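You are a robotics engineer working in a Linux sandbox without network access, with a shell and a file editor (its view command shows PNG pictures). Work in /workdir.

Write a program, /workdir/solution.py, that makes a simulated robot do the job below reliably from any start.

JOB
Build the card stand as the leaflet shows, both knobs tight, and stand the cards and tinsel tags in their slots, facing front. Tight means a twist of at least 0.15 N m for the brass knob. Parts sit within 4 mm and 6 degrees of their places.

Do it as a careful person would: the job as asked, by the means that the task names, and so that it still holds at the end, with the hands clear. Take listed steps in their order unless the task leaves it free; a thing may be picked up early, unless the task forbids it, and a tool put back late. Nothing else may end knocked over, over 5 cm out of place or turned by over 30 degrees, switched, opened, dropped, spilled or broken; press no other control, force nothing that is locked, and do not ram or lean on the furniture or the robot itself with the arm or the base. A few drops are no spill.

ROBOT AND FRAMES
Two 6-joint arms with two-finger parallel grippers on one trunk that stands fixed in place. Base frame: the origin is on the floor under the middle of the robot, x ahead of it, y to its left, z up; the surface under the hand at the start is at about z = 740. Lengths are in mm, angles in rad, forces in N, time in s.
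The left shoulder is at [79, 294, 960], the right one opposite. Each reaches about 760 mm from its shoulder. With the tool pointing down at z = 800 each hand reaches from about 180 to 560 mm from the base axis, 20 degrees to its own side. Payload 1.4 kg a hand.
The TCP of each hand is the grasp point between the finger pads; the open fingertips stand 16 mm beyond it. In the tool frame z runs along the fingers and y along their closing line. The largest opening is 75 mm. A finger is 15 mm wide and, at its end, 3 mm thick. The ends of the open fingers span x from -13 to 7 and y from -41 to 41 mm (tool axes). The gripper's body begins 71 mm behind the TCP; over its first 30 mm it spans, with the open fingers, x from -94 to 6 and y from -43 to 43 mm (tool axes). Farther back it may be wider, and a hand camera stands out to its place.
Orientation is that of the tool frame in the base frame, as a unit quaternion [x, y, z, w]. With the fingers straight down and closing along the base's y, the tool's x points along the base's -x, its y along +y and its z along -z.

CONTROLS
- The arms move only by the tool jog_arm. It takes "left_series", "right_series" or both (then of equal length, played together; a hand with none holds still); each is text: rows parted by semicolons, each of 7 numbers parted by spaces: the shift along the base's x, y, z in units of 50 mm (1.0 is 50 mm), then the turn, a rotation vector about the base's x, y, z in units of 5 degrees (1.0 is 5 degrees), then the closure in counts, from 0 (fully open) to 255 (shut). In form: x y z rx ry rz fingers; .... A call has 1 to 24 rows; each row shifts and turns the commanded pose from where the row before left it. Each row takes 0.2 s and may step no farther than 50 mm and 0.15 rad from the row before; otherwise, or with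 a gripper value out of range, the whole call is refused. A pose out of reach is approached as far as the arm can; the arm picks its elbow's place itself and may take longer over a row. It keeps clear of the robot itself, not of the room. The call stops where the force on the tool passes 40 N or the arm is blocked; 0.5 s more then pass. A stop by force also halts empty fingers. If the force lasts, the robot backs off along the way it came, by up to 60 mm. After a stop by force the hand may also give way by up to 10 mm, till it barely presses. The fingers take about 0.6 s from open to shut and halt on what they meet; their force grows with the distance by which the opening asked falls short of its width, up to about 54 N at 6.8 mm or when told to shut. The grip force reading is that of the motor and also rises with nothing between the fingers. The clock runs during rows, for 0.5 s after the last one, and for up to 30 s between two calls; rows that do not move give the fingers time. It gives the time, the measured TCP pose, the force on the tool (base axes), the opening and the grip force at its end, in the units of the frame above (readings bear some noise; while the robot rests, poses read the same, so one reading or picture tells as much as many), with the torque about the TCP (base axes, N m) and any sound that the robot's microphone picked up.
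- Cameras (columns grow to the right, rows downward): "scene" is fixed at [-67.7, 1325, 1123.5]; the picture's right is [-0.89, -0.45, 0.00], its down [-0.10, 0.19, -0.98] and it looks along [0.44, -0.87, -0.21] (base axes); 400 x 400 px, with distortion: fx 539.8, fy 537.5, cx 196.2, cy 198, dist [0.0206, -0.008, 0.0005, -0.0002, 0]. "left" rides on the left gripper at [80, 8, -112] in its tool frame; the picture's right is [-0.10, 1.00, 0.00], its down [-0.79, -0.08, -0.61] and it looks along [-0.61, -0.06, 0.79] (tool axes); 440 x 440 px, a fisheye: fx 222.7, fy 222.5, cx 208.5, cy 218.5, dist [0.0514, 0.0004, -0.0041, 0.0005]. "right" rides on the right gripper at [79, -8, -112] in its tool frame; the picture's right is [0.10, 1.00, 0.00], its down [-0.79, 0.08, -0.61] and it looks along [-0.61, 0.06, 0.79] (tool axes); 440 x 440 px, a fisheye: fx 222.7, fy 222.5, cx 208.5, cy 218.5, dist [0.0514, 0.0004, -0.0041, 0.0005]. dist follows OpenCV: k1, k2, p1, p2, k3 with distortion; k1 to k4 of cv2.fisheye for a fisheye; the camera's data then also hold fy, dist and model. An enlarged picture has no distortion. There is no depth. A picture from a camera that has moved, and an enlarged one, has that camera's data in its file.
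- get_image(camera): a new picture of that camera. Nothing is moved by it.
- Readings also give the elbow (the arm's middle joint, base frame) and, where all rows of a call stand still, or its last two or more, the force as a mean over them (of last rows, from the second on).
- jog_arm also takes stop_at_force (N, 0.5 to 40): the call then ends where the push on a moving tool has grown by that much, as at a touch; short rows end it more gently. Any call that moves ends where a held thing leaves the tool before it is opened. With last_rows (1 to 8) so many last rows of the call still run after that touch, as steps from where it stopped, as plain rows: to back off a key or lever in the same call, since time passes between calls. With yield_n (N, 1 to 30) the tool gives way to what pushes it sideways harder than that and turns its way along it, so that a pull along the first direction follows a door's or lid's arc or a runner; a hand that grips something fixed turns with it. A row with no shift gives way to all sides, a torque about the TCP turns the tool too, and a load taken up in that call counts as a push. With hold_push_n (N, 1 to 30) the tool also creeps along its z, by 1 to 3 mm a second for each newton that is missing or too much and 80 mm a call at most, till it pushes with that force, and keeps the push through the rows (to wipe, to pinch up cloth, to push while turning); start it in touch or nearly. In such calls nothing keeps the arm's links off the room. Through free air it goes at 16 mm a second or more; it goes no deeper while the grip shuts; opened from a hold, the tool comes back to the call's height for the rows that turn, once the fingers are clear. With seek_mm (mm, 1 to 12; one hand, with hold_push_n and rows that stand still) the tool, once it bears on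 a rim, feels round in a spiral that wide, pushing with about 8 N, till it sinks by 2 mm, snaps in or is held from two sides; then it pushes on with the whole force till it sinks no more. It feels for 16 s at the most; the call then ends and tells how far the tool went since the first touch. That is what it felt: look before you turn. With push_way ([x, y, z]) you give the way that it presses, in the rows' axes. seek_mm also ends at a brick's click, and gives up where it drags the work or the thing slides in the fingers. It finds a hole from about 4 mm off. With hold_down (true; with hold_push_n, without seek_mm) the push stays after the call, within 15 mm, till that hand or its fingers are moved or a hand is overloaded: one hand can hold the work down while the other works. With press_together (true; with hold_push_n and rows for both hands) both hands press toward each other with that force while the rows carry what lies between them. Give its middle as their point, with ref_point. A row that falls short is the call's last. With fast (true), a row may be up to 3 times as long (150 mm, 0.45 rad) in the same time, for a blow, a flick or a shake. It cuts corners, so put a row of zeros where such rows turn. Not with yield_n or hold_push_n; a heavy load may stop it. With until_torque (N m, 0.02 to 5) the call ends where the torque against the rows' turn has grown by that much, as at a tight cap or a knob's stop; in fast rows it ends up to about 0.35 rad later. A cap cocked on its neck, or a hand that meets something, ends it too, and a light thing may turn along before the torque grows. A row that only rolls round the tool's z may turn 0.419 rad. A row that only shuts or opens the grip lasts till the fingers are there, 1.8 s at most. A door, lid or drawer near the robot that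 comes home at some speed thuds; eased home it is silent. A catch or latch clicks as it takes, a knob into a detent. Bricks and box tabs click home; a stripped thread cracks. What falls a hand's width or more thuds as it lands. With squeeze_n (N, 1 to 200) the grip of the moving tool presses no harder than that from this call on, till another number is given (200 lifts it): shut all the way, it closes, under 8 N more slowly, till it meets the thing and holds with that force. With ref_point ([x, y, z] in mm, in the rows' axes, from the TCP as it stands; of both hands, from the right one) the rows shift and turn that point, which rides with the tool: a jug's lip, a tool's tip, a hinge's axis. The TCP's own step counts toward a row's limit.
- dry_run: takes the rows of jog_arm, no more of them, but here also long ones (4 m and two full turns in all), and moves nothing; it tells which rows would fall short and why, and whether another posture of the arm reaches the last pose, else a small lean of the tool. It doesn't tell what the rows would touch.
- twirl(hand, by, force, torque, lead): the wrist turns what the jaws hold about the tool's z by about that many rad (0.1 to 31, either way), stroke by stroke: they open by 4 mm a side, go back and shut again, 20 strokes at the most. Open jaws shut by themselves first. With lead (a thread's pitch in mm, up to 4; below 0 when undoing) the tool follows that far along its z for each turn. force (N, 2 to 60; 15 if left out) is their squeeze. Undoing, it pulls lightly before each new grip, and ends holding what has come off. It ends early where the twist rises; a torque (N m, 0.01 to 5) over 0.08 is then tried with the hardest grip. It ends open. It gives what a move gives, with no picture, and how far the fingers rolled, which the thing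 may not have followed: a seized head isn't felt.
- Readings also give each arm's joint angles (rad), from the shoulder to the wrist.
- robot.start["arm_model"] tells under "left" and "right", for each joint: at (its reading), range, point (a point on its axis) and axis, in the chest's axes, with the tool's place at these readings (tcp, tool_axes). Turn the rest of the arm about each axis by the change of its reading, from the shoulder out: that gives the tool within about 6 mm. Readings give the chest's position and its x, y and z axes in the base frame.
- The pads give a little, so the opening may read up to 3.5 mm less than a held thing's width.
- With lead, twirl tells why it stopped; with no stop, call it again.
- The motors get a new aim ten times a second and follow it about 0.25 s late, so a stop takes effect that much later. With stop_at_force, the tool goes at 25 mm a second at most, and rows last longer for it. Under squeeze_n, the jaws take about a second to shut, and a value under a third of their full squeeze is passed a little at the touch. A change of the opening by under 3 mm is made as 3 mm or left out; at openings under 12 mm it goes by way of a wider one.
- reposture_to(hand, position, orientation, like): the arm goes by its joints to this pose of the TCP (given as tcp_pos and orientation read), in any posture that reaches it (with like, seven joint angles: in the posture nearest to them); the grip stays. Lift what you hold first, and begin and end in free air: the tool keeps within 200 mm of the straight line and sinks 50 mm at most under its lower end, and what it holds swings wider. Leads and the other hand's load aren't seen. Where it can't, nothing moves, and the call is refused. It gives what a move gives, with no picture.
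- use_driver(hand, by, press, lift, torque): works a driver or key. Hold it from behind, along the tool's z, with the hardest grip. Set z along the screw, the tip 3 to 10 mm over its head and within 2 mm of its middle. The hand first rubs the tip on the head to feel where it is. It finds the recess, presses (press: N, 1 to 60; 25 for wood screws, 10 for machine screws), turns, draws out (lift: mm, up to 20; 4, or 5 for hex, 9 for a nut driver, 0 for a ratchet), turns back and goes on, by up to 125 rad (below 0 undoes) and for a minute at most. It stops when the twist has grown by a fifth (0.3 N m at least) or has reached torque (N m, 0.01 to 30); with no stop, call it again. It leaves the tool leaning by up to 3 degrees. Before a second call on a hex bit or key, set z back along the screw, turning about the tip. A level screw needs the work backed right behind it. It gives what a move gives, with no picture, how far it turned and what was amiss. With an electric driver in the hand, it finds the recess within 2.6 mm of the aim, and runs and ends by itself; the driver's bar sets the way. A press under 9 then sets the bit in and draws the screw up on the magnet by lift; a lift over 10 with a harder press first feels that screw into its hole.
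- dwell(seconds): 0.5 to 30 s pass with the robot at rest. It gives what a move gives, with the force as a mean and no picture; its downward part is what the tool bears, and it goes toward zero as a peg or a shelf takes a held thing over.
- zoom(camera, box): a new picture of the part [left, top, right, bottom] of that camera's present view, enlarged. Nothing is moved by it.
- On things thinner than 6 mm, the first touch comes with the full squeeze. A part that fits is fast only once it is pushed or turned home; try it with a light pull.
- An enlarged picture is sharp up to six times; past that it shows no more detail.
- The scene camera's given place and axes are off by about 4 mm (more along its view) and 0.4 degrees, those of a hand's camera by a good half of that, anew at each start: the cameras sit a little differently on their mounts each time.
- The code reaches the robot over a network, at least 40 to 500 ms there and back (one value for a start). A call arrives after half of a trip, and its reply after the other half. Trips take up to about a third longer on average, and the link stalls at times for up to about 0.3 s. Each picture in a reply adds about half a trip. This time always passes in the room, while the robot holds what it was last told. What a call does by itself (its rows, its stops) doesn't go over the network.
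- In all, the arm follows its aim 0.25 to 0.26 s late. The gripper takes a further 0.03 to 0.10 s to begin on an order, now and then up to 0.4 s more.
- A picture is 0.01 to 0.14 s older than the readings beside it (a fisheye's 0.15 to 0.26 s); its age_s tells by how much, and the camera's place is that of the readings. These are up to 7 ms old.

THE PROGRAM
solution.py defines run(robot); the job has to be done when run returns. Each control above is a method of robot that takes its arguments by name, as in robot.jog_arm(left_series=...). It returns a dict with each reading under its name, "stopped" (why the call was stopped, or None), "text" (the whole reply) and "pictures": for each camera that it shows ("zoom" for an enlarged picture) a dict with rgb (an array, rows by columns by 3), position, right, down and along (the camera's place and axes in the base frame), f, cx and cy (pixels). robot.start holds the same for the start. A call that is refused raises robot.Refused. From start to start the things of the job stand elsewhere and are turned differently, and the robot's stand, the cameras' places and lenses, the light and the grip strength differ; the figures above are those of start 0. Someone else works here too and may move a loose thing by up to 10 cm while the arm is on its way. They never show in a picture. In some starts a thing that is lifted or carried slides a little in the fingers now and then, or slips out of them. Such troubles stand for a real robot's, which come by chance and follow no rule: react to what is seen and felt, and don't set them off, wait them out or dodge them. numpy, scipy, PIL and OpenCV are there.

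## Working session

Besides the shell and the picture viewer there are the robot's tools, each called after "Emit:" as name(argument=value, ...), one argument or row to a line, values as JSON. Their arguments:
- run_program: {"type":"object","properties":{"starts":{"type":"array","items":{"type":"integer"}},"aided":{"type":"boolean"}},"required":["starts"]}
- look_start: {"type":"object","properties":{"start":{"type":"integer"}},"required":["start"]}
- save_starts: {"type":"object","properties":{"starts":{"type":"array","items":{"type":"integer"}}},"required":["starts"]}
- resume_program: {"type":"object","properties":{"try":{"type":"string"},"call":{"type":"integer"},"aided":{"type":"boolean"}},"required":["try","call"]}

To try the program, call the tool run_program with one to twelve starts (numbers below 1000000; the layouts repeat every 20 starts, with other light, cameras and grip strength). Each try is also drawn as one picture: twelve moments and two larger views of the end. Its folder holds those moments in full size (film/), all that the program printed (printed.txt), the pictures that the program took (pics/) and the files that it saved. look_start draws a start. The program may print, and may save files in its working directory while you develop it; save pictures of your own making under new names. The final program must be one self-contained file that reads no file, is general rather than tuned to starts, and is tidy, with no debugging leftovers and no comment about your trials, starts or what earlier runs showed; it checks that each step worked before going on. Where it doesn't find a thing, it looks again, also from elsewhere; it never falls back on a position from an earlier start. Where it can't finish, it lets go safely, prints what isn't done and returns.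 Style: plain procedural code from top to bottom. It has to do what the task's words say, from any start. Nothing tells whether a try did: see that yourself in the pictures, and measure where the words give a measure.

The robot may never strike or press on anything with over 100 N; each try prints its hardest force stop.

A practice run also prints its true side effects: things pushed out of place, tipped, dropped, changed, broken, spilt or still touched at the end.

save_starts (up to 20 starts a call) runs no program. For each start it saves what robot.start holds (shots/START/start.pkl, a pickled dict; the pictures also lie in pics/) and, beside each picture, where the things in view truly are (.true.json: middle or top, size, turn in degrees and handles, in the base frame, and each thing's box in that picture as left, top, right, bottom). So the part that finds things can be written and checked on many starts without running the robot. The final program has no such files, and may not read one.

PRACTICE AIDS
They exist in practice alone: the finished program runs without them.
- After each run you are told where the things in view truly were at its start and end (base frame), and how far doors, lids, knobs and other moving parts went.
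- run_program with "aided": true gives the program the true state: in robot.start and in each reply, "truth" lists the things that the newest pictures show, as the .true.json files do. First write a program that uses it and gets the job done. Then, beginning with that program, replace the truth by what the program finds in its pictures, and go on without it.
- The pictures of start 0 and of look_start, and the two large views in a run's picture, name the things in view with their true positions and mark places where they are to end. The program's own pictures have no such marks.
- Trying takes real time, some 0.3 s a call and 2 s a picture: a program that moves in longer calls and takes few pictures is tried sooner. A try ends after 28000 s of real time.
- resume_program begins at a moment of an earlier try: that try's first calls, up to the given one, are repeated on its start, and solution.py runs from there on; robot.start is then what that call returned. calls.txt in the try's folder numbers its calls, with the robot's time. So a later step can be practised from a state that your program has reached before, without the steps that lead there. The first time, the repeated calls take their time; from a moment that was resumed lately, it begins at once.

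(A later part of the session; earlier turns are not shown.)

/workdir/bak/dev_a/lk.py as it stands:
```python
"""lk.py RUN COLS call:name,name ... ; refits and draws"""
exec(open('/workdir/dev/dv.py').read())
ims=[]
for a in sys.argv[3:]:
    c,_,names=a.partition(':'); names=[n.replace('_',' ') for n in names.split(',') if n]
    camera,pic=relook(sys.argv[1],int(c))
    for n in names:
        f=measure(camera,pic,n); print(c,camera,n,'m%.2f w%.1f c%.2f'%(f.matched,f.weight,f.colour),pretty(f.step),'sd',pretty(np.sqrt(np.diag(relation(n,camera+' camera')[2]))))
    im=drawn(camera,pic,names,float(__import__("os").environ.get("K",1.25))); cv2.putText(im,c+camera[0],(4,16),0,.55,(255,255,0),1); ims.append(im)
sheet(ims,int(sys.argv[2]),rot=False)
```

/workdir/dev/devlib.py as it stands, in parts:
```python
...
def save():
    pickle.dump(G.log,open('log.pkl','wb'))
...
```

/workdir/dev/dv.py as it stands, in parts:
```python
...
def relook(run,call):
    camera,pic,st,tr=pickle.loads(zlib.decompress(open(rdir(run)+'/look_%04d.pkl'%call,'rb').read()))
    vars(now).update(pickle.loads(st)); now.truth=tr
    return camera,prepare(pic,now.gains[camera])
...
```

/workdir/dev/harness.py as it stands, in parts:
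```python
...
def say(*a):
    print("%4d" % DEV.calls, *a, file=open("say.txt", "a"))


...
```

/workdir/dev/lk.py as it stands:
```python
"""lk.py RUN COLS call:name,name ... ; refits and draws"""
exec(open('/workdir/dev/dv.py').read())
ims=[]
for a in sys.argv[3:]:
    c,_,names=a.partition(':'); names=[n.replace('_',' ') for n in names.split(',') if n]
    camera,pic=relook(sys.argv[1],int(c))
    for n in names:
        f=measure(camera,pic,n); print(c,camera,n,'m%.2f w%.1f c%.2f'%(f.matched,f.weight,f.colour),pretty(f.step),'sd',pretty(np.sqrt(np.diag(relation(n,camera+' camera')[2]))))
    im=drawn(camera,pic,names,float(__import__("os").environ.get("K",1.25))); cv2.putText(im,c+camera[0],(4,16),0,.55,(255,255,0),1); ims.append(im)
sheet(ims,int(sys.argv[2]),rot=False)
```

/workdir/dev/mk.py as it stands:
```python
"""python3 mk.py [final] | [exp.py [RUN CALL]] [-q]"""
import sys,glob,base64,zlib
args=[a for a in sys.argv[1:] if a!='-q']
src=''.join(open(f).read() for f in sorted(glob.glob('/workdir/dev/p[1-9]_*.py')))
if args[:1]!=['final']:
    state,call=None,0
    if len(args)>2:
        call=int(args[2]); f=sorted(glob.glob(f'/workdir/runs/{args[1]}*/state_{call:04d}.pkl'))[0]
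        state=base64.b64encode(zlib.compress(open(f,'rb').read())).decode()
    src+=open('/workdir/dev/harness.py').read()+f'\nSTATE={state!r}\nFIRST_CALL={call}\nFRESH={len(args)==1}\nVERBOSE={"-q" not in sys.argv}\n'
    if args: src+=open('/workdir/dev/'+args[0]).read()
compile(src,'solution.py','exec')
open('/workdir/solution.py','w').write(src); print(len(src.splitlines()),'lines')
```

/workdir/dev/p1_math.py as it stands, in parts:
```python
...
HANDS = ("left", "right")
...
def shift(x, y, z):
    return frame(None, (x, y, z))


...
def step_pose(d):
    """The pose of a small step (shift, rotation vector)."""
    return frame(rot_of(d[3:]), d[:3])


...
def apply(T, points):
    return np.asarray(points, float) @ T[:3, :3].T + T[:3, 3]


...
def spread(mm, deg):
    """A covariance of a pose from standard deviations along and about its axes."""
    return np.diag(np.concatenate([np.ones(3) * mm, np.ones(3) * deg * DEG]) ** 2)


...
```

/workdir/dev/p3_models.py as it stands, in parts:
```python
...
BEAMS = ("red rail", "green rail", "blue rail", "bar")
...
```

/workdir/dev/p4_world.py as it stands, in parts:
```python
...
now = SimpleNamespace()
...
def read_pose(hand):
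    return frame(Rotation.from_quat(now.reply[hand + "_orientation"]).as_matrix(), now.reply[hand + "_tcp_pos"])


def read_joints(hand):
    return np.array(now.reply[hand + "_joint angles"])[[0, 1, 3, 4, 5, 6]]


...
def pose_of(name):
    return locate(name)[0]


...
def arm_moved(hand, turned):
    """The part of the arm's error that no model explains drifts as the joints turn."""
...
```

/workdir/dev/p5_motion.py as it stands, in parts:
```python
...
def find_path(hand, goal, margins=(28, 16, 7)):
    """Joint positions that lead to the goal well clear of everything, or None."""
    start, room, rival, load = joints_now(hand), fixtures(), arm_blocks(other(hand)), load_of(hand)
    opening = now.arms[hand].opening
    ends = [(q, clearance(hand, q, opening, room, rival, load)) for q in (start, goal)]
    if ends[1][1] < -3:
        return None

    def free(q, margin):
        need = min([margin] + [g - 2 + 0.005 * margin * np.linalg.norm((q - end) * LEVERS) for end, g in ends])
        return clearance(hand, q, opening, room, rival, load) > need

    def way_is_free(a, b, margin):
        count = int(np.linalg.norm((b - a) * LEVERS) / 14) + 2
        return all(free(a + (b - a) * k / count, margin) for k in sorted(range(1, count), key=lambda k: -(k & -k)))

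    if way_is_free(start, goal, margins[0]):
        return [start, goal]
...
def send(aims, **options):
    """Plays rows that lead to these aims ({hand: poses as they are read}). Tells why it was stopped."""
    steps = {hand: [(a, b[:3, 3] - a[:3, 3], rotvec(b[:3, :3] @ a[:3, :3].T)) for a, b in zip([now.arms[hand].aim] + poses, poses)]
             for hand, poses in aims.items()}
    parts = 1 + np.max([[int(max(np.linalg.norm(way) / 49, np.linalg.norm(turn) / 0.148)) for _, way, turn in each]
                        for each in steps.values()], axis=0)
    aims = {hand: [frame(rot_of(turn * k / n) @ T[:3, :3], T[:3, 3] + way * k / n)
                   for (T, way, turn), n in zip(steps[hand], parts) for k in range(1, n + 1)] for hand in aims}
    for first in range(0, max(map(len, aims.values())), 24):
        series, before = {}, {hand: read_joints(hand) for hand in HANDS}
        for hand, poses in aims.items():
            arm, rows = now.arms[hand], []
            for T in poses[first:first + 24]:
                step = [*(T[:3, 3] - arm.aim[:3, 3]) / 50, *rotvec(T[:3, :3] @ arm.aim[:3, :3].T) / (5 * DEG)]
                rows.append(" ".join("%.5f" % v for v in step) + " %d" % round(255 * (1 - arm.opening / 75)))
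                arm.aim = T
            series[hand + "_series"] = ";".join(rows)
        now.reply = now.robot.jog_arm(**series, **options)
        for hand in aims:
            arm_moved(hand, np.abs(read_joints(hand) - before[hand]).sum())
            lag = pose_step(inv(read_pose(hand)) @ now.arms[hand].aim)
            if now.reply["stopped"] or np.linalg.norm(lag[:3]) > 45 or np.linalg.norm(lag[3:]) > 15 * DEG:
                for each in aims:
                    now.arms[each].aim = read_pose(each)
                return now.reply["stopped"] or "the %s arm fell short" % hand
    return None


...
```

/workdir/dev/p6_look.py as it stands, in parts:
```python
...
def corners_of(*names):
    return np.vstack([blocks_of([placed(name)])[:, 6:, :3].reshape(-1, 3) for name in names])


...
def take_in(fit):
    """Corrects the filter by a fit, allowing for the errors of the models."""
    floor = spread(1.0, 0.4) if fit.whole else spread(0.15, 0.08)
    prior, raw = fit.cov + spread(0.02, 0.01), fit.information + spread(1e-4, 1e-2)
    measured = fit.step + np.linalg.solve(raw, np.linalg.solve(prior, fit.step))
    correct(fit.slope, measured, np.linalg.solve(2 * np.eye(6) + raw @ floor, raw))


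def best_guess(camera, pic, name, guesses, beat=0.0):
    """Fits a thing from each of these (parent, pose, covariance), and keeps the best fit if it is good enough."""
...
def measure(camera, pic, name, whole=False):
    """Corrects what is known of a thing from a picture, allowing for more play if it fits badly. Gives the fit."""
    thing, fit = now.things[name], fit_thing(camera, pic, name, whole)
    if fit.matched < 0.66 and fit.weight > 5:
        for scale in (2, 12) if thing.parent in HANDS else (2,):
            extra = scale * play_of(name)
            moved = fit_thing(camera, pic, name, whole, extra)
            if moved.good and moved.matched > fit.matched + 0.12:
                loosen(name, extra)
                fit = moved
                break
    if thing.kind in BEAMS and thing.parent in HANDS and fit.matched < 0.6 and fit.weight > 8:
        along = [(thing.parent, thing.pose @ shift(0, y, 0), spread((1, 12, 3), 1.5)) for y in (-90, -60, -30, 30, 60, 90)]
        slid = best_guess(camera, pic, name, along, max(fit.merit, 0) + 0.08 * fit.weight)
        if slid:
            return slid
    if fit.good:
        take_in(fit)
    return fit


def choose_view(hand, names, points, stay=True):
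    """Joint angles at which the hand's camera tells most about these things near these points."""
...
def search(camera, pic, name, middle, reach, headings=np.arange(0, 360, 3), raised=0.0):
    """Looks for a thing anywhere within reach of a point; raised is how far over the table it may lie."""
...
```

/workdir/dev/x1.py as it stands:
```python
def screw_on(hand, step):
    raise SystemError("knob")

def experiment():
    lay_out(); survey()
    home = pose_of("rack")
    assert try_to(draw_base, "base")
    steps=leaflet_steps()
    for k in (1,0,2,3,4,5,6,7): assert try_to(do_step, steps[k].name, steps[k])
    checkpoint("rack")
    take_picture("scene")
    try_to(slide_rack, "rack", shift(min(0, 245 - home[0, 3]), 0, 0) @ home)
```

```bash
cd /workdir/runs; cat 022*/say.txt
```

```text
   1 start aim [343.3 197.6 964.7] read [343.4 197.8 964.7] [] None
   2 up and down aim [343.3 197.6 964.7] read [ 341.8  198.3 1025.9] ['left hand out of reach, approached as far as the arm can: row 3 (row 3: joint 4 at its end (1 is at the shoulder); short by 28.0 mm and 0.0 rad)'] None
   3 up aim [ 343.3  197.6 1144.7] read [ 342.1  198.4 1026. ] ['left hand out of reach, approached as far as the arm can: row 1 (row 1: joint 4 at its end (1 is at the shoulder); short by 29.0 mm and 0.0 rad)'] None
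   4 rest aim [ 343.3  197.6 1144.7] read [ 342.1  198.4 1026.1] [] None
   5 down half aim [ 343.3  197.6 1054.7] read [343.3 199.  937.3] [] None
   6 down aim [343.3 197.6 964.7] read [346.  198.3 853.6] [] None
   6 == end t=6 real=4 pics=0 cpu=1
```

```bash
cd /workdir/dev; python3 - <<'E'
s=open('p5_motion.py').read()
old=s[s.index("        for hand in aims:\n            arm_moved"):s.index("    return None\n\n\ndef readings_for")]
new='''        stopped = now.reply["stopped"] or "out of reach" in now.reply["text"] and "a pose is out of reach"
        for hand in aims:
            arm_moved(hand, np.abs(read_joints(hand) - before[hand]).sum())
            if stopped:
                now.arms[hand].aim = read_pose(hand)
        if stopped:
            return stopped
'''
s=s.replace(old,new)
open('p5_motion.py','w').write(s)
s=open('p6_look.py').read()
old=s[s.index("    if thing.kind in BEAMS and thing.parent in HANDS and fit.matched"):s.index("    if fit.good:\n        take_in(fit)\n    return fit\n\n\ndef choose_view")]
new='''    if thing.kind in BEAMS and thing.parent != "base" and fit.weight > 8:
        # The long edges of a beam fit wherever along it the model lies.
        along = [(thing.parent, thing.pose @ shift(0, y, 0), spread((1, 8, 3), 1.5)) for y in range(-90, 91, 15) if y]
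        slid = best_guess(camera, pic, name, along, max(fit.merit, 0) + 0.055 * fit.weight)
        if slid:
            say("   slid", name)
            return slid
'''
s=s.replace(old,new)
open('p6_look.py','w').write(s)
E
python3 mk.py x1.py
```

```text
1973 lines
```

Emit:
run_program(
  starts=[2,5,8],
  aided=true,
)

```text
start 2: the program ran to its end; ended at 632 s after 297 calls; force stops 0; side effects: share post0 is still touched; picture: runs/023_start2/film.png
truly, at the start (base frame, mm): stand base middle [552.0, -75.0, 768.0], turned -93.0 degrees; stepped side middle [393.0, -438.0, 804.0], turned -90.0 degrees; stepped side middle [473.0, -438.0, 804.0], turned -90.0 degrees; red rail middle [520.0, 253.0, 770.0], turned 11.0 degrees; green rail middle [492.0, 442.0, 759.0], turned 159.0 degrees; blue rail middle [530.0, 202.0, 770.0], turned 11.0 degrees; post middle [357.0, 4.0, 753.0], turned 95.0 degrees; post middle [401.0, 8.0, 753.0], turned 95.0 degrees; top bar middle [510.0, 304.0, 767.0], turned 11.0 degrees; tinsel tag middle [414.0, -315.0, 795.0], turned -90.0 degrees; tinsel tag middle [456.0, -315.0, 795.0], turned -90.0 degrees; tinsel tag middle [542.0, -315.0, 795.0], turned -90.0 degrees; tinsel tag middle [628.0, -315.0, 795.0], turned -90.0 degrees; tinsel tag middle [370.0, -315.0, 795.0], turned -90.0 degrees; tinsel tag middle [500.0, -315.0, 795.0], turned -90.0 degrees; tinsel tag middle [585.0, -315.0, 795.0], turned -90.0 degrees
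truly, at the end (base frame, mm): stand base middle [488.0, -75.0, 768.0], turned -90.0 degrees; stepped side middle [470.0, 43.0, 806.0], turned 0.0 degrees; stepped side middle [469.0, -193.0, 806.0], turned 0.0 degrees; red rail middle [430.0, -74.0, 787.0], turned -90.0 degrees; green rail middle [470.0, -75.0, 825.0], turned 90.0 degrees; blue rail middle [509.0, -75.0, 863.0], turned -90.0 degrees; post middle [574.0, 103.0, 844.0], turned -151.0 degrees; post middle [379.0, 7.0, 753.0], turned 111.0 degrees; top bar middle [510.0, 304.0, 767.0], turned 11.0 degrees; tinsel tag middle [413.0, -315.0, 795.0], turned -90.0 degrees; tinsel tag middle [456.0, -315.0, 795.0], turned -90.0 degrees; tinsel tag middle [542.0, -315.0, 795.0], turned -90.0 degrees; tinsel tag middle [628.0, -315.0, 795.0], turned -90.0 degrees; tinsel tag middle [370.0, -315.0, 795.0], turned -90.0 degrees; tinsel tag middle [499.0, -315.0, 795.0], turned -90.0 degrees; tinsel tag middle [585.0, -315.0, 795.0], turned -90.0 degrees
side 0: the side 0 does not go in
blue rail: the blue rail does not go in
post 0: the post 0 is not seen
post 0: no grip on the post 0
post 0: the right hand does not get to its grip
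post 0: no grip on the post 0
t):
  File "solution.py", line 1949, in run
    experiment()
    ~~~~~~~~~~^^
  File "solution.py", line 1970, in experiment
    for k in (1,0,2,3,4,5,6,7): assert try_to(do_step, steps[k].name, steps[k])
                                       ~~~~~~^^^^^^^^^^^^^^^^^^^^^^^^^^^^^^^^^^
AssertionError

start 5: the program ran to its end; ended at 746 s after 303 calls; force stops 0; side effects: none; picture: runs/023_start5/film.png
truly, at the start (base frame, mm): stand base middle [424.0, 97.0, 768.0], turned -89.0 degrees; stepped side middle [232.0, -286.0, 804.0], turned -91.0 degrees; stepped side middle [312.0, -288.0, 804.0], turned -91.0 degrees; red rail middle [364.0, 405.0, 770.0], turned 2.0 degrees; green rail middle [360.0, 509.0, 770.0], turned 2.0 degrees; blue rail middle [366.0, 353.0, 770.0], turned 2.0 degrees; post middle [233.0, 131.0, 753.0], turned 84.0 degrees; post middle [277.0, 126.0, 753.0], turned 84.0 degrees; top bar middle [362.0, 457.0, 767.0], turned 2.0 degrees; tinsel tag middle [254.0, -164.0, 795.0], turned -91.0 degrees; tinsel tag middle [297.0, -164.0, 795.0], turned -91.0 degrees; tinsel tag middle [383.0, -166.0, 795.0], turned -91.0 degrees; tinsel tag middle [469.0, -167.0, 795.0], turned -91.0 degrees; tinsel tag middle [211.0, -163.0, 795.0], turned -91.0 degrees; tinsel tag middle [340.0, -165.0, 795.0], turned -91.0 degrees; tinsel tag middle [426.0, -166.0, 795.0], turned -91.0 degrees
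truly, at the end (base frame, mm): stand base middle [424.0, 97.0, 768.0], turned -89.0 degrees; stepped side middle [403.0, 215.0, 806.0], turned 1.0 degrees; stepped side middle [409.0, -21.0, 806.0], turned 1.0 degrees; red rail middle [366.0, 96.0, 787.0], turned -89.0 degrees; green rail middle [406.0, 97.0, 825.0], turned -89.0 degrees; blue rail middle [446.0, 97.0, 863.0], turned -89.0 degrees; post middle [487.0, 247.0, 865.0], turned 1.0 degrees; post middle [494.0, -49.0, 865.0], turned 1.0 degrees; top bar middle [490.0, 99.0, 946.0], turned -89.0 degrees; tinsel tag middle [254.0, -164.0, 795.0], turned -91.0 degrees; tinsel tag middle [297.0, -164.0, 795.0], turned -91.0 degrees; tinsel tag middle [383.0, -166.0, 795.0], turned -91.0 degrees; tinsel tag middle [469.0, -167.0, 795.0], turned -91.0 degrees; tinsel tag middle [211.0, -163.0, 795.0], turned -91.0 degrees; tinsel tag middle [340.0, -165.0, 795.0], turned -91.0 degrees; tinsel tag middle [426.0, -166.0, 795.0], turned -91.0 degrees
bar: the bar does not go in
bar: the place for the bar is not seen

start 8: the program ran to its end; ended at 301 s after 148 calls; force stops 0; side effects: none; picture: runs/023_start8/film.png
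truly, at the start (base frame, mm): stand base middle [506.0, 44.0, 768.0], turned -97.0 degrees; stepped side middle [354.0, -331.0, 804.0], turned -92.0 degrees; stepped side middle [434.0, -333.0, 804.0], turned -92.0 degrees; red rail middle [460.0, 348.0, 770.0], turned -5.0 degrees; green rail middle [505.0, 513.0, 751.0], turned 169.0 degrees; blue rail middle [455.0, 297.0, 770.0], turned -5.0 degrees; post middle [304.0, 104.0, 753.0], turned 85.0 degrees; post middle [347.0, 101.0, 753.0], turned 85.0 degrees; top bar middle [464.0, 400.0, 767.0], turned -5.0 degrees; tinsel tag middle [378.0, -208.0, 795.0], turned -92.0 degrees; tinsel tag middle [420.0, -210.0, 795.0], turned -92.0 degrees; tinsel tag middle [506.0, -212.0, 795.0], turned -92.0 degrees; tinsel tag middle [592.0, -214.0, 795.0], turned -92.0 degrees; tinsel tag middle [334.0, -207.0, 795.0], turned -92.0 degrees; tinsel tag middle [464.0, -211.0, 795.0], turned -92.0 degrees; tinsel tag middle [549.0, -213.0, 795.0], turned -92.0 degrees
truly, at the end (base frame, mm): stand base middle [474.0, 42.0, 768.0], turned -90.0 degrees; stepped side middle [456.0, 160.0, 806.0], turned 0.0 degrees; stepped side middle [455.0, -76.0, 806.0], turned 0.0 degrees; red rail middle [415.0, 43.0, 787.0], turned -90.0 degrees; green rail middle [498.0, 514.0, 753.0], turned 169.0 degrees; blue rail middle [455.0, 295.0, 770.0], turned -5.0 degrees; post middle [304.0, 104.0, 753.0], turned 85.0 degrees; post middle [347.0, 101.0, 753.0], turned 85.0 degrees; top bar middle [463.0, 399.0, 767.0], turned -5.0 degrees; tinsel tag middle [378.0, -208.0, 795.0], turned -92.0 degrees; tinsel tag middle [420.0, -210.0, 795.0], turned -92.0 degrees; tinsel tag middle [506.0, -212.0, 795.0], turned -92.0 degrees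; tinsel tag middle [592.0, -214.0, 795.0], turned -92.0 degrees; tinsel tag middle [334.0, -207.0, 795.0], turned -92.0 degrees; tinsel tag middle [464.0, -211.0, 795.0], turned -92.0 degrees; tinsel tag middle [549.0, -213.0, 795.0], turned -92.0 degrees
green rail: the left hand did not shut on what it should
green rail: the left hand did not shut on what it should
green rail: the left hand does not get to its grip
green rail: the left hand does not get to its grip
t):
  File "solution.py", line 1949, in run
    experiment()
    ~~~~~~~~~~^^
  File "solution.py", line 1970, in experiment
    for k in (1,0,2,3,4,5,6,7): assert try_to(do_step, steps[k].name, steps[k])
                                       ~~~~~~^^^^^^^^^^^^^^^^^^^^^^^^^^^^^^^^^^
AssertionError
```

```bash
cd /workdir/dev; cat > dg.sh <<'E'
#!/bin/bash
# dg.sh RUN from to [all]
f=$(ls -d /workdir/runs/$1*)/say.txt
if [ -z "$4" ]; then awk -v a=$2 -v b=$3 '$1>=a && $1<=b' $f | grep -v "^ *[0-9]* *[lrs] [a-z]\|settle" | sed 's/  */ /g; s/\[ /[/g; s/ real=.*//' | cut -c1-150
else awk -v a=$2 -v b=$3 '$1>=a && $1<=b' $f | sed 's/  */ /g; s/\[ /[/g; s/ real=.*//; s/\(settle \[[^]]*\]\).*/\1/' | cut -c1-150; fi
E
chmod +x dg.sh; ./dg.sh 023_start5 80 400
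```

```text
 84 glide [-0.5 -0.3 2.1 | -0.0 -0.1 0.2] [2.2 2.1] [-0.4, 1.4, 0.5]
 85 glide [-0.4 0.1 -0.7 | 0.1 -0.2 0.3] [-0.8 -0.6] [-1.4, 1.2, 1.0]
 87 seated? red rail [-0.4 0.6 -0.5 | 0.2 -0.3 0.2] [-0.9 -0.1]
 91 seated? red rail [-0.5 0.8 -0.8 | 0.2 -0.6 0.3] [-1.3 -0.4]
 91 == do_step green rail t=216
 91 refind green rail
 95 close_on left green rail pad [0. 0. 14.1] z [0. 0. -1.]
 98 == insert left green rail t=236
 108 glide [-0.5 -0.5 3.8 | 0.1 -0.1 -0.1] [3.6 4.1] [-1.0, 1.5, -0.6]
 109 glide [0.1 -0.8 -0.1 | 0.1 -0.3 -0.1] [-0.4 0.1] [-1.5, 1.7, 0.7]
 111 seated? green rail [-0.0 -0.1 -0.2 | 0.2 -0.2 0.1] [-0.6 0.2]
 115 seated? green rail [-0.4 0.3 -0.8 | 0.1 0.1 0.0] [-0.9 -0.6]
 115 == do_step blue rail t=277
 115 refind blue rail
 119 close_on left blue rail pad [0. 0. 14.1] z [0. -0.3 -1. ]
 123 == insert left blue rail t=298
 133 glide [-0.3 -0.6 3.7 | 0.5 -0.1 -0.1] [2.8 4.6] [-2.9, 1.3, -0.7]
 134 glide [0.1 -1.6 0.6 | -0.0 -0.3 -0.1] [0.7 0.5] [-0.7, -0.6, -0.5]
 136 seated? blue rail [0.9 0.5 0.3 | 0.5 -0.4 -0.1] [-0.8 1.3]
 140 seated? blue rail [0.9 2.7 -0.9 | -0.0 -0.1 -0.2] [-0.9 -1. ]
 140 == do_step post 0 t=339
 143 close_on right post 0 pad [0. 5. 110.] z [0. -1. -0.]
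 146 hand_over right
 150 close_on left post 0 pad [0. 0. 150.] z [0. -0.3 -1. ]
 155 == insert left post 0 t=383
 164 glide [-1.0 -0.8 21.6 | 0.0 0.3 -0.0] [21.6 21.6] [-0.1, 0.2, 1.0]
 165 glide [0.6 -1.0 15.5 | -0.0 -0.5 0.2] [15.5 15.5] [0.4, 0.2, 7.2]
 167 seated? post 0 [-0.5 -0.3 15.5 | 0.1 -0.3 -0.1] [15.5 15.6]
 173 glide [-1.7 0.3 29.5 | 0.1 -0.0 -0.1] [29.5 29.5] [1.6, -0.5, 7.0]
 178 glide [-0.7 -0.2 20.3 | -0.0 0.1 0.0] [20.3 20.3] [-0.6, 1.3, 0.3]
 179 glide [-0.1 -0.1 3.1 | -0.0 0.0 0.0] [3.1 3.1] [3.1, -0.6, 3.4]
 181 seated? post 0 [0.5 0.1 2.7 | 0.1 -0.3 -0.2] [2.7 2.7]
 185 seated? post 0 [0.4 0.2 2.7 | 0.0 0.5 -0.5] [2.7 2.7]
 185 == do_step post 1 t=451
 187 close_on left post 1 pad [0. 5. 150.] z [0. -1. 0.]
 190 == insert left post 1 t=467
 201 glide [2.0 -1.8 29.3 | -0.6 -0.6 0.1] [29.4 29.2] [0.3, 0.3, 2.9]
 207 glide [-0.1 -0.3 22.9 | -0.0 0.1 -0.1] [22.9 22.9] [-0.6, 0.8, 1.0]
 208 glide [0.6 0.2 1.3 | -0.1 0.1 0.0] [1.3 1.3] [0.7, -1.3, 0.9]
 210 seated? post 1 [-0.0 0.6 1.3 | -0.0 -0.0 0.2] [1.3 1.3]
 214 seated? post 1 [0.1 1.1 1.3 | -0.2 0.4 0.3] [1.3 1.3]
 214 == do_step bar t=522
 214 refind bar
 219 close_on left bar pad [0. -30. 8.1] z [0. 0.5 -0.9]
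 223 == insert left bar t=547
 235 glide [-1.2 0.4 26.0 | 0.1 0.2 -0.2] [25.9 26.2] [4.8, 0.0, 0.2]
 236 glide [-0.5 -0.8 25.1 | -0.3 -0.3 -0.1] [25.8 24.4] [4.3, -1.9, 0.5]
 244 glide [1.3 0.1 26.0 | -0.0 -0.4 -0.0] [26. 26.] [4.5, -0.7, -0.4]
 245 glide [0.7 -1.6 25.4 | -0.4 -0.9 -0.1] [26.4 24.5] [3.1, -1.0, -0.3]
 253 glide [-0.8 0.1 25.9 | 0.2 0.4 0.1] [25.4 26.4] [5.0, -1.4, 0.8]
 254 glide [0.5 -1.6 24.9 | -0.2 -0.5 -0.2] [25.3 24.5] [3.2, 0.0, 0.2]
 255 TROUBLE bar the bar does not go in
 256 refind base
 258 == do_step bar t=645
 258 == insert left bar t=645
 267 glide [-0.7 0.0 26.0 | 0.0 0.3 0.1] [25.9 26.1] [6.4, -0.3, 0.5]
 268 glide [1.1 -0.9 24.0 | -0.2 -0.5 -0.3] [24.4 23.6] [-1.1, 0.0, -2.3]
 269 glide [-1.4 -0.6 2.7 | -0.0 0.0 -0.0] [2.8 2.6] [0.8, -0.7, -1.8]
 271 seated? bar [-1.2 -0.4 2.4 | -0.1 0.0 -0.1] [2.5 2.2]
 275 TROUBLE bar the place for the bar is not seen
 275 refind bar
 277 == do_step bar t=688
 279 close_on right bar pad [0. 0. 10.] z [-1. 0. -0.]
 283 == insert right bar t=706
 295 glide [-0.1 -0.2 23.8 | -0.4 0.1 -0.1] [24.9 22.7] [-0.1, -0.6, 1.2]
 296 glide [-1.2 -0.1 -0.2 | -0.3 0.3 -0.1] [0.6 -1.1] [0.4, -1.2, 0.2]
 298 seated? bar [-0.8 -0.6 -0.0 | -0.1 0.2 -0.1] [0.2 -0.3]
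 302 seated? bar [0.7 -0.6 -0.8 | 0.0 -0.2 -0.5] [-0.9 -0.6]
 302 == rack t=745
 303 == end t=745
```

```bash
cd /workdir/dev; ./dg.sh 023_start2 0 297 | head -90
```

```text
 8 slide base [array([475.6, -64.1]), array([487.6, -64.1])]
 17 short {'left': array([-9. , 5.3, -0. ]), 'right': array([-5.6, 0.1, 0. ])} 31.9
 18 short {'left': array([-1. , 4.3, -0. ]), 'right': array([-0.3, -0.2, -0. ])} 31.9
 19 short {'left': array([-11.8, 1.6, -0. ]), 'right': array([-11.5, 3.6, -0. ])} 31.9
 20 short {'left': array([-10.9, 2.2, -0. ]), 'right': array([-10.4, 1.6, -0. ])} 31.9
 21 short {'left': array([-5.6, 2.4, -0. ]), 'right': array([-4., 1., -0.])} 31.9
 22 short {'left': array([-0.9, 3.2, -0. ]), 'right': array([-0.7, 0.2, -0. ])} 31.9
 28 refind base
 30 refind post tray
 31 == do_step side 1 t=50
 34 close_on right side 1 pad [0. -8. 56.] z [0. -0.3 -1. ]
 38 == insert right side 1 t=67
 48 glide [1.4 -54.1 8.2 | 4.4 0.1 0.2] [8.2 17.4] [-0.6, -0.1, -0.5]
 49 glide [1.8 -61.8 8.6 | 0.5 -0.1 0.3] [8.6 9.6] [2.9, 0.0, -0.6]
 50 glide [1.2 -0.5 1.1 | 0.0 -0.2 0.3] [1.1 1.1] [2.0, 0.7, 3.3]
 52 seated? side 1 [1.4 -0.1 1.0 | 0.1 -0.1 0.3] [0.9 1.1]
 56 seated? side 1 [0.7 0.1 0.3 | -0.0 -0.5 0.5] [0.3 0.3]
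 56 == do_step side 0 t=102
 58 close_on right side 0 pad [0. -8. 56.] z [0. -0.5 -0.9]
 61 == insert right side 0 t=113
 74 glide [0.7 57.1 9.9 | -3.8 -0.1 0.2] [17.9 9.9] [2.7, 2.0, 0.6]
 75 glide [-0.4 71.1 14.5 | 1.6 0.0 0.5] [11.2 14.5] [-6.4, -5.3, -0.5]
 76 glide [-1.1 81.7 15.7 | 4.0 -0.2 1.1] [7.4 15.7] [-5.0, -4.2, -0.3]
 83 glide [2.7 55.8 13.9 | -4.0 -0.3 0.2] [22.2 13.9] [-3.6, -3.6, 2.0]
 89 glide [0.1 57.0 10.2 | -3.7 0.2 0.2] [18. 10.2] [-0.5, -0.9, 0.6]
 90 glide [0.5 65.6 14.3 | 0.8 -0.0 0.3] [12.7 14.3] [-6.6, -5.9, 0.0]
 91 glide [-1.6 82.8 15.5 | 3.8 0.1 1.1] [7.6 15.5] [-3.3, -3.2, 1.4]
 92 TROUBLE side 0 the side 0 does not go in
 93 refind base
 94 == do_step side 0 t=193
 94 == insert right side 0 t=193
 104 glide [0.3 57.2 10.7 | -3.6 0.2 0.2] [18.2 10.7] [-1.2, -2.6, 0.7]
 105 glide [-0.3 69.3 14.4 | 1.6 0.5 0.6] [11. 14.4] [-4.6, -3.9, -0.5]
 106 glide [-1.7 82.1 15.3 | 3.9 0.1 1.3] [7.2 15.3] [-3.8, -3.0, 0.6]
 112 glide [0.3 56.8 9.2 | -3.7 0.1 0.5] [16.9 9.2] [1.9, 1.5, 0.8]
 113 glide [0.3 61.4 13.9 | -0.3 -0.3 0.2] [14.4 13.9] [-2.6, -3.8, -0.3]
 114 glide [0.8 64.7 11.5 | 0.7 -0.5 1.0] [10.1 11.5] [-0.9, -2.6, -2.6]
 115 glide [-0.9 0.6 0.9 | 0.4 0.1 0.5] [0.5 1.4] [-4.1, -3.7, 0.8]
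 117 seated? side 0 [1.4 -1.2 1.7 | -0.1 0.1 0.2] [1.8 1.5]
 121 seated? side 0 [1.2 -0.9 0.6 | -0.5 -0.8 0.3] [1.1 0.1]
 121 == do_step red rail t=247
 121 refind red rail
 125 slid red rail
 125 close_on left red rail pad [0. 0. 14.1] z [0. -0.3 -1. ]
 130 == insert left red rail t=266
 142 glide [-0.9 -2.0 5.3 | -0.1 -0.0 -0.1] [5.5 5.1] [1.5, -1.1, 0.8]
 143 glide [-0.4 -1.2 -0.4 | -0.0 -0.1 -0.1] [-0.4 -0.4] [2.3, -2.7, 0.2]
 145 seated? red rail [0.1 -0.6 -0.2 | -0.0 -0.2 -0.1] [-0.2 -0.3]
 149 seated? red rail [-0.1 -0.3 -0.3 | 0.1 -0.3 0.1] [-0.4 -0.1]
 149 == do_step green rail t=311
 149 refind green rail
 153 close_on left green rail pad [0. 0. 14.1] z [0. -0.5 -0.9]
 157 == insert left green rail t=329
 169 glide [0.3 -0.3 2.8 | -0.1 -0.1 -0.0] [3. 2.6] [-1.6, 0.9, -0.2]
 170 glide [0.3 -1.2 -0.7 | -0.1 -0.2 -0.0] [-0.5 -0.9] [0.1, 0.7, 1.7]
 172 seated? green rail [0.9 -0.6 -0.2 | 0.1 -0.2 -0.0] [-0.4 0. ]
 176 seated? green rail [1.0 -0.4 -0.5 | -0.0 0.3 -0.2] [-0.5 -0.5]
 176 == do_step blue rail t=370
 176 refind blue rail
 180 close_on left blue rail pad [0. -60. 14.1] z [0. 0.7 -0.7]
 185 == insert left blue rail t=392
 197 glide [-0.5 -1.5 5.8 | -0.4 -0.1 -0.2] [6.6 4.9] [-4.5, 2.3, -1.0]
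 206 glide [0.3 -0.2 6.2 | -0.1 -0.3 -0.1] [6.5 5.9] [-5.2, 2.3, -1.7]
 207 glide [0.9 -1.4 5.4 | -0.3 -0.3 -0.1] [6.1 4.8] [-1.8, 1.3, 1.9]
 209 seated? blue rail [0.7 -1.4 5.6 | -0.2 -0.4 -0.1] [6.1 5.2]
 214 glide [0.5 -0.8 5.3 | 0.0 -0.1 0.3] [5.3 5.3] [-2.4, 1.1, -0.9]
 215 glide [1.0 -2.2 5.3 | -0.2 -0.3 0.2] [5.7 4.8] [-0.9, 1.0, 2.0]
 217 seated? blue rail [0.8 -1.6 5.4 | -0.2 -0.3 0.1] [5.9 4.9]
 218 TROUBLE blue rail the blue rail does not go in
 219 refind base
 220 == do_step blue rail t=474
 220 == insert left blue rail t=474
 229 glide [0.1 -0.7 0.3 | 0.3 0.2 -0.0] [-0.2 0.9] [-1.9, 0.7, -0.1]
 230 glide [1.1 -1.5 -0.2 | -0.2 -0.1 -0.1] [0.2 -0.6] [0.6, -1.1, 1.1]
 232 seated? blue rail [1.3 -0.2 -0.5 | -0.1 -0.2 -0.5] [-0.3 -0.8]
 236 seated? blue rail [1.4 0.5 -0.7 | 0.2 -0.6 -0.6] [-1.2 -0.2]
 236 == do_step post 0 t=506
 238 close_on right post 0 pad [0. 7. 110.] z [0. -1. -0.]
 243 hand_over right
 247 close_on left post 0 pad [0. 0. 150.] z [0.7 -0. -0.7]
 252 == insert left post 0 t=542
 257 TROUBLE post 0 the post 0 is not seen
 258 refind post 0
 264 == do_step post 0 t=563
 264 refind post 0
 268 TROUBLE post 0 no grip on the post 0
 268 refind post 0
 273 == do_step post 0 t=581
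 273 refind post 0
 279 close_on right post 0 pad [0. 0. 80.] z [0. -1. -0.]
```

```bash
cd /workdir/dev; ./dg.sh 023_start2 236 258 all; ./dg.sh 023_start8 100 125 all; ls ../runs/023_start2/look_02[3-5]*| tr '\n' ' ' | sed 's/[^ ]*look_//g'; K=0.75 python3 lk.py 023_start2 4 246:post_0 247:post_0 255:post_0 256:post_0 >/dev/null
```

```text
 236 r side 0 m0.79 w10.6 c0.36 [-0.0 0.0 0.2 | -0.0 -0.5 -0.3] 
 236 r side 1 m0.77 w19.1 c0.24 [0.1 0.0 0.1 | 0.0 0.0 -0.0] 
 236 r blue rail m0.92 w56.8 c0.66 [0.1 0.4 -0.1 | 0.4 -0.4 -0.0] 
 236 seated? blue rail [1.4 0.5 -0.7 | 0.2 -0.6 -0.6] [-1.2 -0.2]
 236 == do_step post 0 t=506
 238 r post tray m0.80 w33.4 c0.63 [4.0 -1.2 1.1 | 0.1 0.0 -0.7] 
 238 r post 0 m0.92 w10.6 c0.75 [1.5 0.6 0.2 | 0.1 -0.1 -0.0] 
 238 close_on right post 0 pad [0. 7. 110.] z [0. -1. -0.]
 239 settle [1.0 2.1 1.7 | -0.3 0.2 0.2]
 240 settle [2.8 2.0 0.9 | -0.3 0.4 -0.1]
 241 settle [0.2 -0.8 -0.2 | 0.1 -0.1 0.0]
 243 hand_over right
 246 r post 0 m0.90 w14.8 c0.75 [-0.2 -2.6 -1.6 | -1.1 -0.0 -0.1] 
 247 l post 0 m0.93 w14.2 c0.83 [-1.7 8.0 -2.5 | 1.3 0.2 0.1] 
 247 close_on left post 0 pad [0. 0. 150.] z [0.7 -0. -0.7]
 248 settle [-0.5 -11.0 -4.3 | 1.4 0.5 -0.2]
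 249 settle [-0.5 0.6 0.6 | -0.0 -0.2 -0.0]
 252 == insert left post 0 t=542
 256 l base m0.52 w 5.9 c0.56 [-1.5 1.4 -0.4 | 0.1 0.1 0.2] 
 256 l post 0 m0.00 w 0.0 c0.94 [0.0 0.0 0.0 | 0.0 0.0 0.0] BAD
 257 r base m0.72 w30.5 c0.40 [-0.1 0.7 0.2 | 0.0 -0.0 0.0] 
 257 r post 0 m0.37 w 4.5 c0.64 [6.3 0.2 0.2 | 0.1 -1.7 -0.1] BAD
 257 TROUBLE post 0 the post 0 is not seen
 258 l post 0 m0.46 w 1.9 c0.79 [2.2 -0.0 -3.0 | -0.0 -0.9 -0.0] BAD
 258 refind post 0
 100 glide [0.2 0.0 0.2 | 0.1 -0.1 0.0] [0. 0.4] [-1.4, 1.2, 1.2]
 101 l side 0 m0.42 w 4.0 c0.40 [-0.8 -0.7 0.2 | -0.1 0.0 -0.2] BAD
 101 l side 1 m0.78 w 4.6 c0.50 [0.0 0.0 -0.1 | -0.0 0.0 -0.0] 
 101 l red rail m0.94 w38.7 c0.48 [0.0 -0.0 -0.1 | 0.3 0.0 -0.0] 
 102 r side 0 m0.74 w10.1 c0.52 [0.1 -0.0 0.1 | -0.0 -0.2 0.0] 
 102 r side 1 m0.73 w30.9 c0.50 [-0.1 -0.1 0.1 | 0.0 -0.1 -0.1] 
 102 r red rail m0.87 w42.7 c0.57 [-0.1 0.4 0.4 | -0.2 0.0 -0.1] 
 102 seated? red rail [0.1 0.3 0.5 | 0.2 -0.1 -0.0] [0.1 0.9]
 106 r side 0 m0.79 w10.1 c0.51 [0.2 -0.2 0.3 | -0.0 -0.2 0.0] 
 106 r side 1 m0.69 w31.7 c0.49 [0.1 -0.1 0.0 | 0.0 -0.0 -0.0] 
 106 r red rail m0.90 w51.3 c0.62 [-0.9 0.1 -0.9 | -0.3 1.1 0.3] 
 106 seated? red rail [-0.7 0.2 -0.4 | -0.1 0.8 0.3] [-0.2 -0.5]
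 106 == do_step green rail t=209
 106 refind green rail
 108 l base m0.00 w 0.0 c0.50 [0.0 0.0 0.0 | 0.0 0.0 0.0] BAD
 110 l green rail m0.75 w14.9 c0.69 [2.6 -1.9 -14.7 | 1.2 -0.0 1.0] 
 110 close_on left green rail pad [0. -60. 14.1] z [0. 0. 1.]
 111 settle [-1.1 0.1 -0.1 | -0.0 -0.2 0.1]
 115 TROUBLE green rail the left hand did not shut on what it should
 115 refind green rail
 117 l base m0.00 w 0.0 c0.50 [0.0 0.0 0.0 | 0.0 0.0 0.0] BAD
 117 == do_step green rail t=232
 117 refind green rail
 119 l base m0.00 w 0.0 c0.50 [0.0 0.0 0.0 | 0.0 0.0 0.0] BAD
 121 l green rail m0.89 w13.8 c0.71 [-4.1 -3.7 -14.0 | 0.6 -0.3 0.5] 
 121 close_on left green rail pad [0. 0. 14.1] z [0. -0. 1.]
 122 settle [-0.4 0.2 0.4 | -0.0 0.0 -0.0]
0231.pkl 0232.pkl 0236.pkl 0238.pkl 0246.pkl 0247.pkl 0256.pkl 0257.pkl 0258.pkl Traceback (most recent call last):
  File "/workdir/dev/lk.py", line 6, in <module>
    camera,pic=relook(sys.argv[1],int(c))
               ~~~~~~^^^^^^^^^^^^^^^^^^^^
  File "<string>", line 48, in relook
FileNotFoundError: [Errno 2] No such file or directory: '/workdir/runs/023_start2/look_0255.pkl'
```

View /workdir/pics/a.png

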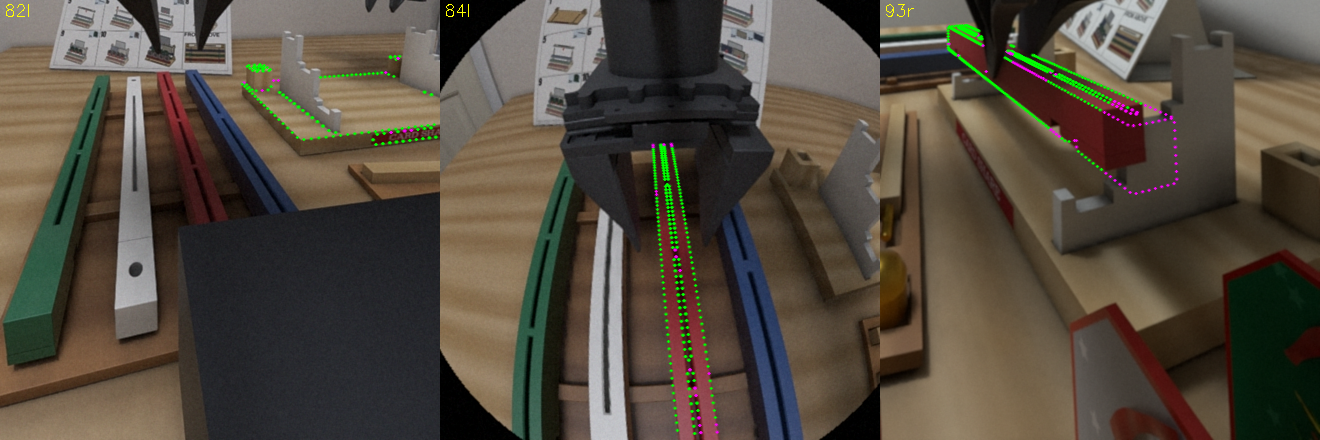

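```bash
cd /workdir/dev; K=0.8 python3 lk.py 023_start2 3 256:post_0,base 257:post_0,base 258:post_0 >/dev/null; cp ../pics/a.png ../pics/b.png; K=0.8 python3 lk.py 023_start8 3 108:green_rail 110:green_rail 121:green_rail; python3 -c "
from PIL import Image
a,b=Image.open('/workdir/pics/a.png'),Image.open('/workdir/pics/b.png'); c=Image.new('RGB',(a.width,a.height*2)); c.paste(b,(0,0)); c.paste(a,(0,a.height)); c.save('/workdir/pics/a.png')"
```

```text
108 left green rail m0.99 w35.9 c0.63 [ -5.1   2.0   0.8 | -0.3   1.8   0.4] sd [  0.6   0.9   0.5 |  0.2   0.8   0.2]
110 left green rail m0.75 w14.9 c0.69 [  2.6  -1.9 -14.7 |  1.2  -0.0   1.0] sd [  0.5   1.1   3.3 |  1.6   2.2   0.2]
121 left green rail m0.89 w13.8 c0.71 [ -4.1  -3.7 -14.0 |  0.6  -0.3   0.5] sd [  0.3   4.8   2.6 |  1.3   2.3   0.2]
```

View /workdir/pics/a.png

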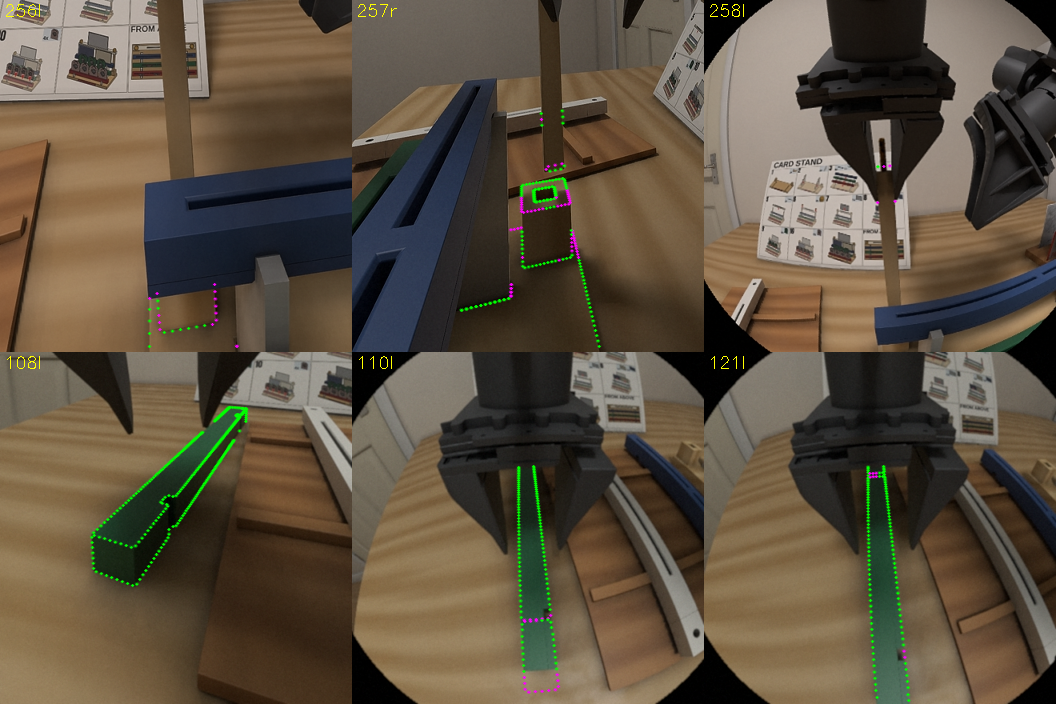

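```bash
cd /workdir/dev; cat > /tmp/a.py <<'E'
exec(open('/workdir/dev/dv.py').read())
_f=fit_thing
def fit_thing(camera,pic,name,*a,**k):
    f=_f(camera,pic,name,*a,**k); T=pose_of(name)@step_pose(f.step)
    print('  up',T[2,:3].round(2),'c',apply(T,[(0,0,13)])[0].round(0),'m%.2f w%.0f c%.2f M%.1f'%(f.matched,f.weight,f.colour,f.merit)); return f
camera,pic=relook('023_start8',108)
fit_thing(camera,pic,'green rail')
search(camera,pic,'green rail',corners_of('green rail').mean(0)[:2],130,raised=18)
print(pose_of('green rail')[2,:3])
E
python3 /tmp/a.py
```

```text
  up [-1.    0.01  0.01] c [504. 513. 752.] m0.99 w36 c0.63 M11.1
  up [-0.01 -0.    1.  ] c [480. 491. 753.] m0.47 w65 c0.03 M-0.1
  up [-1.  0.  0.] c [500. 513. 753.] m0.75 w36 c0.62 M5.8
  up [0.98 0.01 0.17] c [454. 506. 770.] m0.53 w77 c0.48 M1.1
  up [-0.11  0.02 -0.99] c [493. 511. 756.] m0.67 w40 c0.60 M4.1
  up [ 0.   -0.07  1.  ] c [436. 499. 755.] m0.47 w63 c0.03 M-0.0
  up [-1.    0.    0.01] c [464. 520. 753.] m0.55 w38 c0.56 M1.2
  up [0.99 0.01 0.16] c [432. 510. 770.] m0.62 w72 c0.45 M3.8
  up [-0.12 -0.02 -0.99] c [444. 518. 760.] m0.57 w41 c0.51 M1.4
[-0.11  0.02 -0.99]
```

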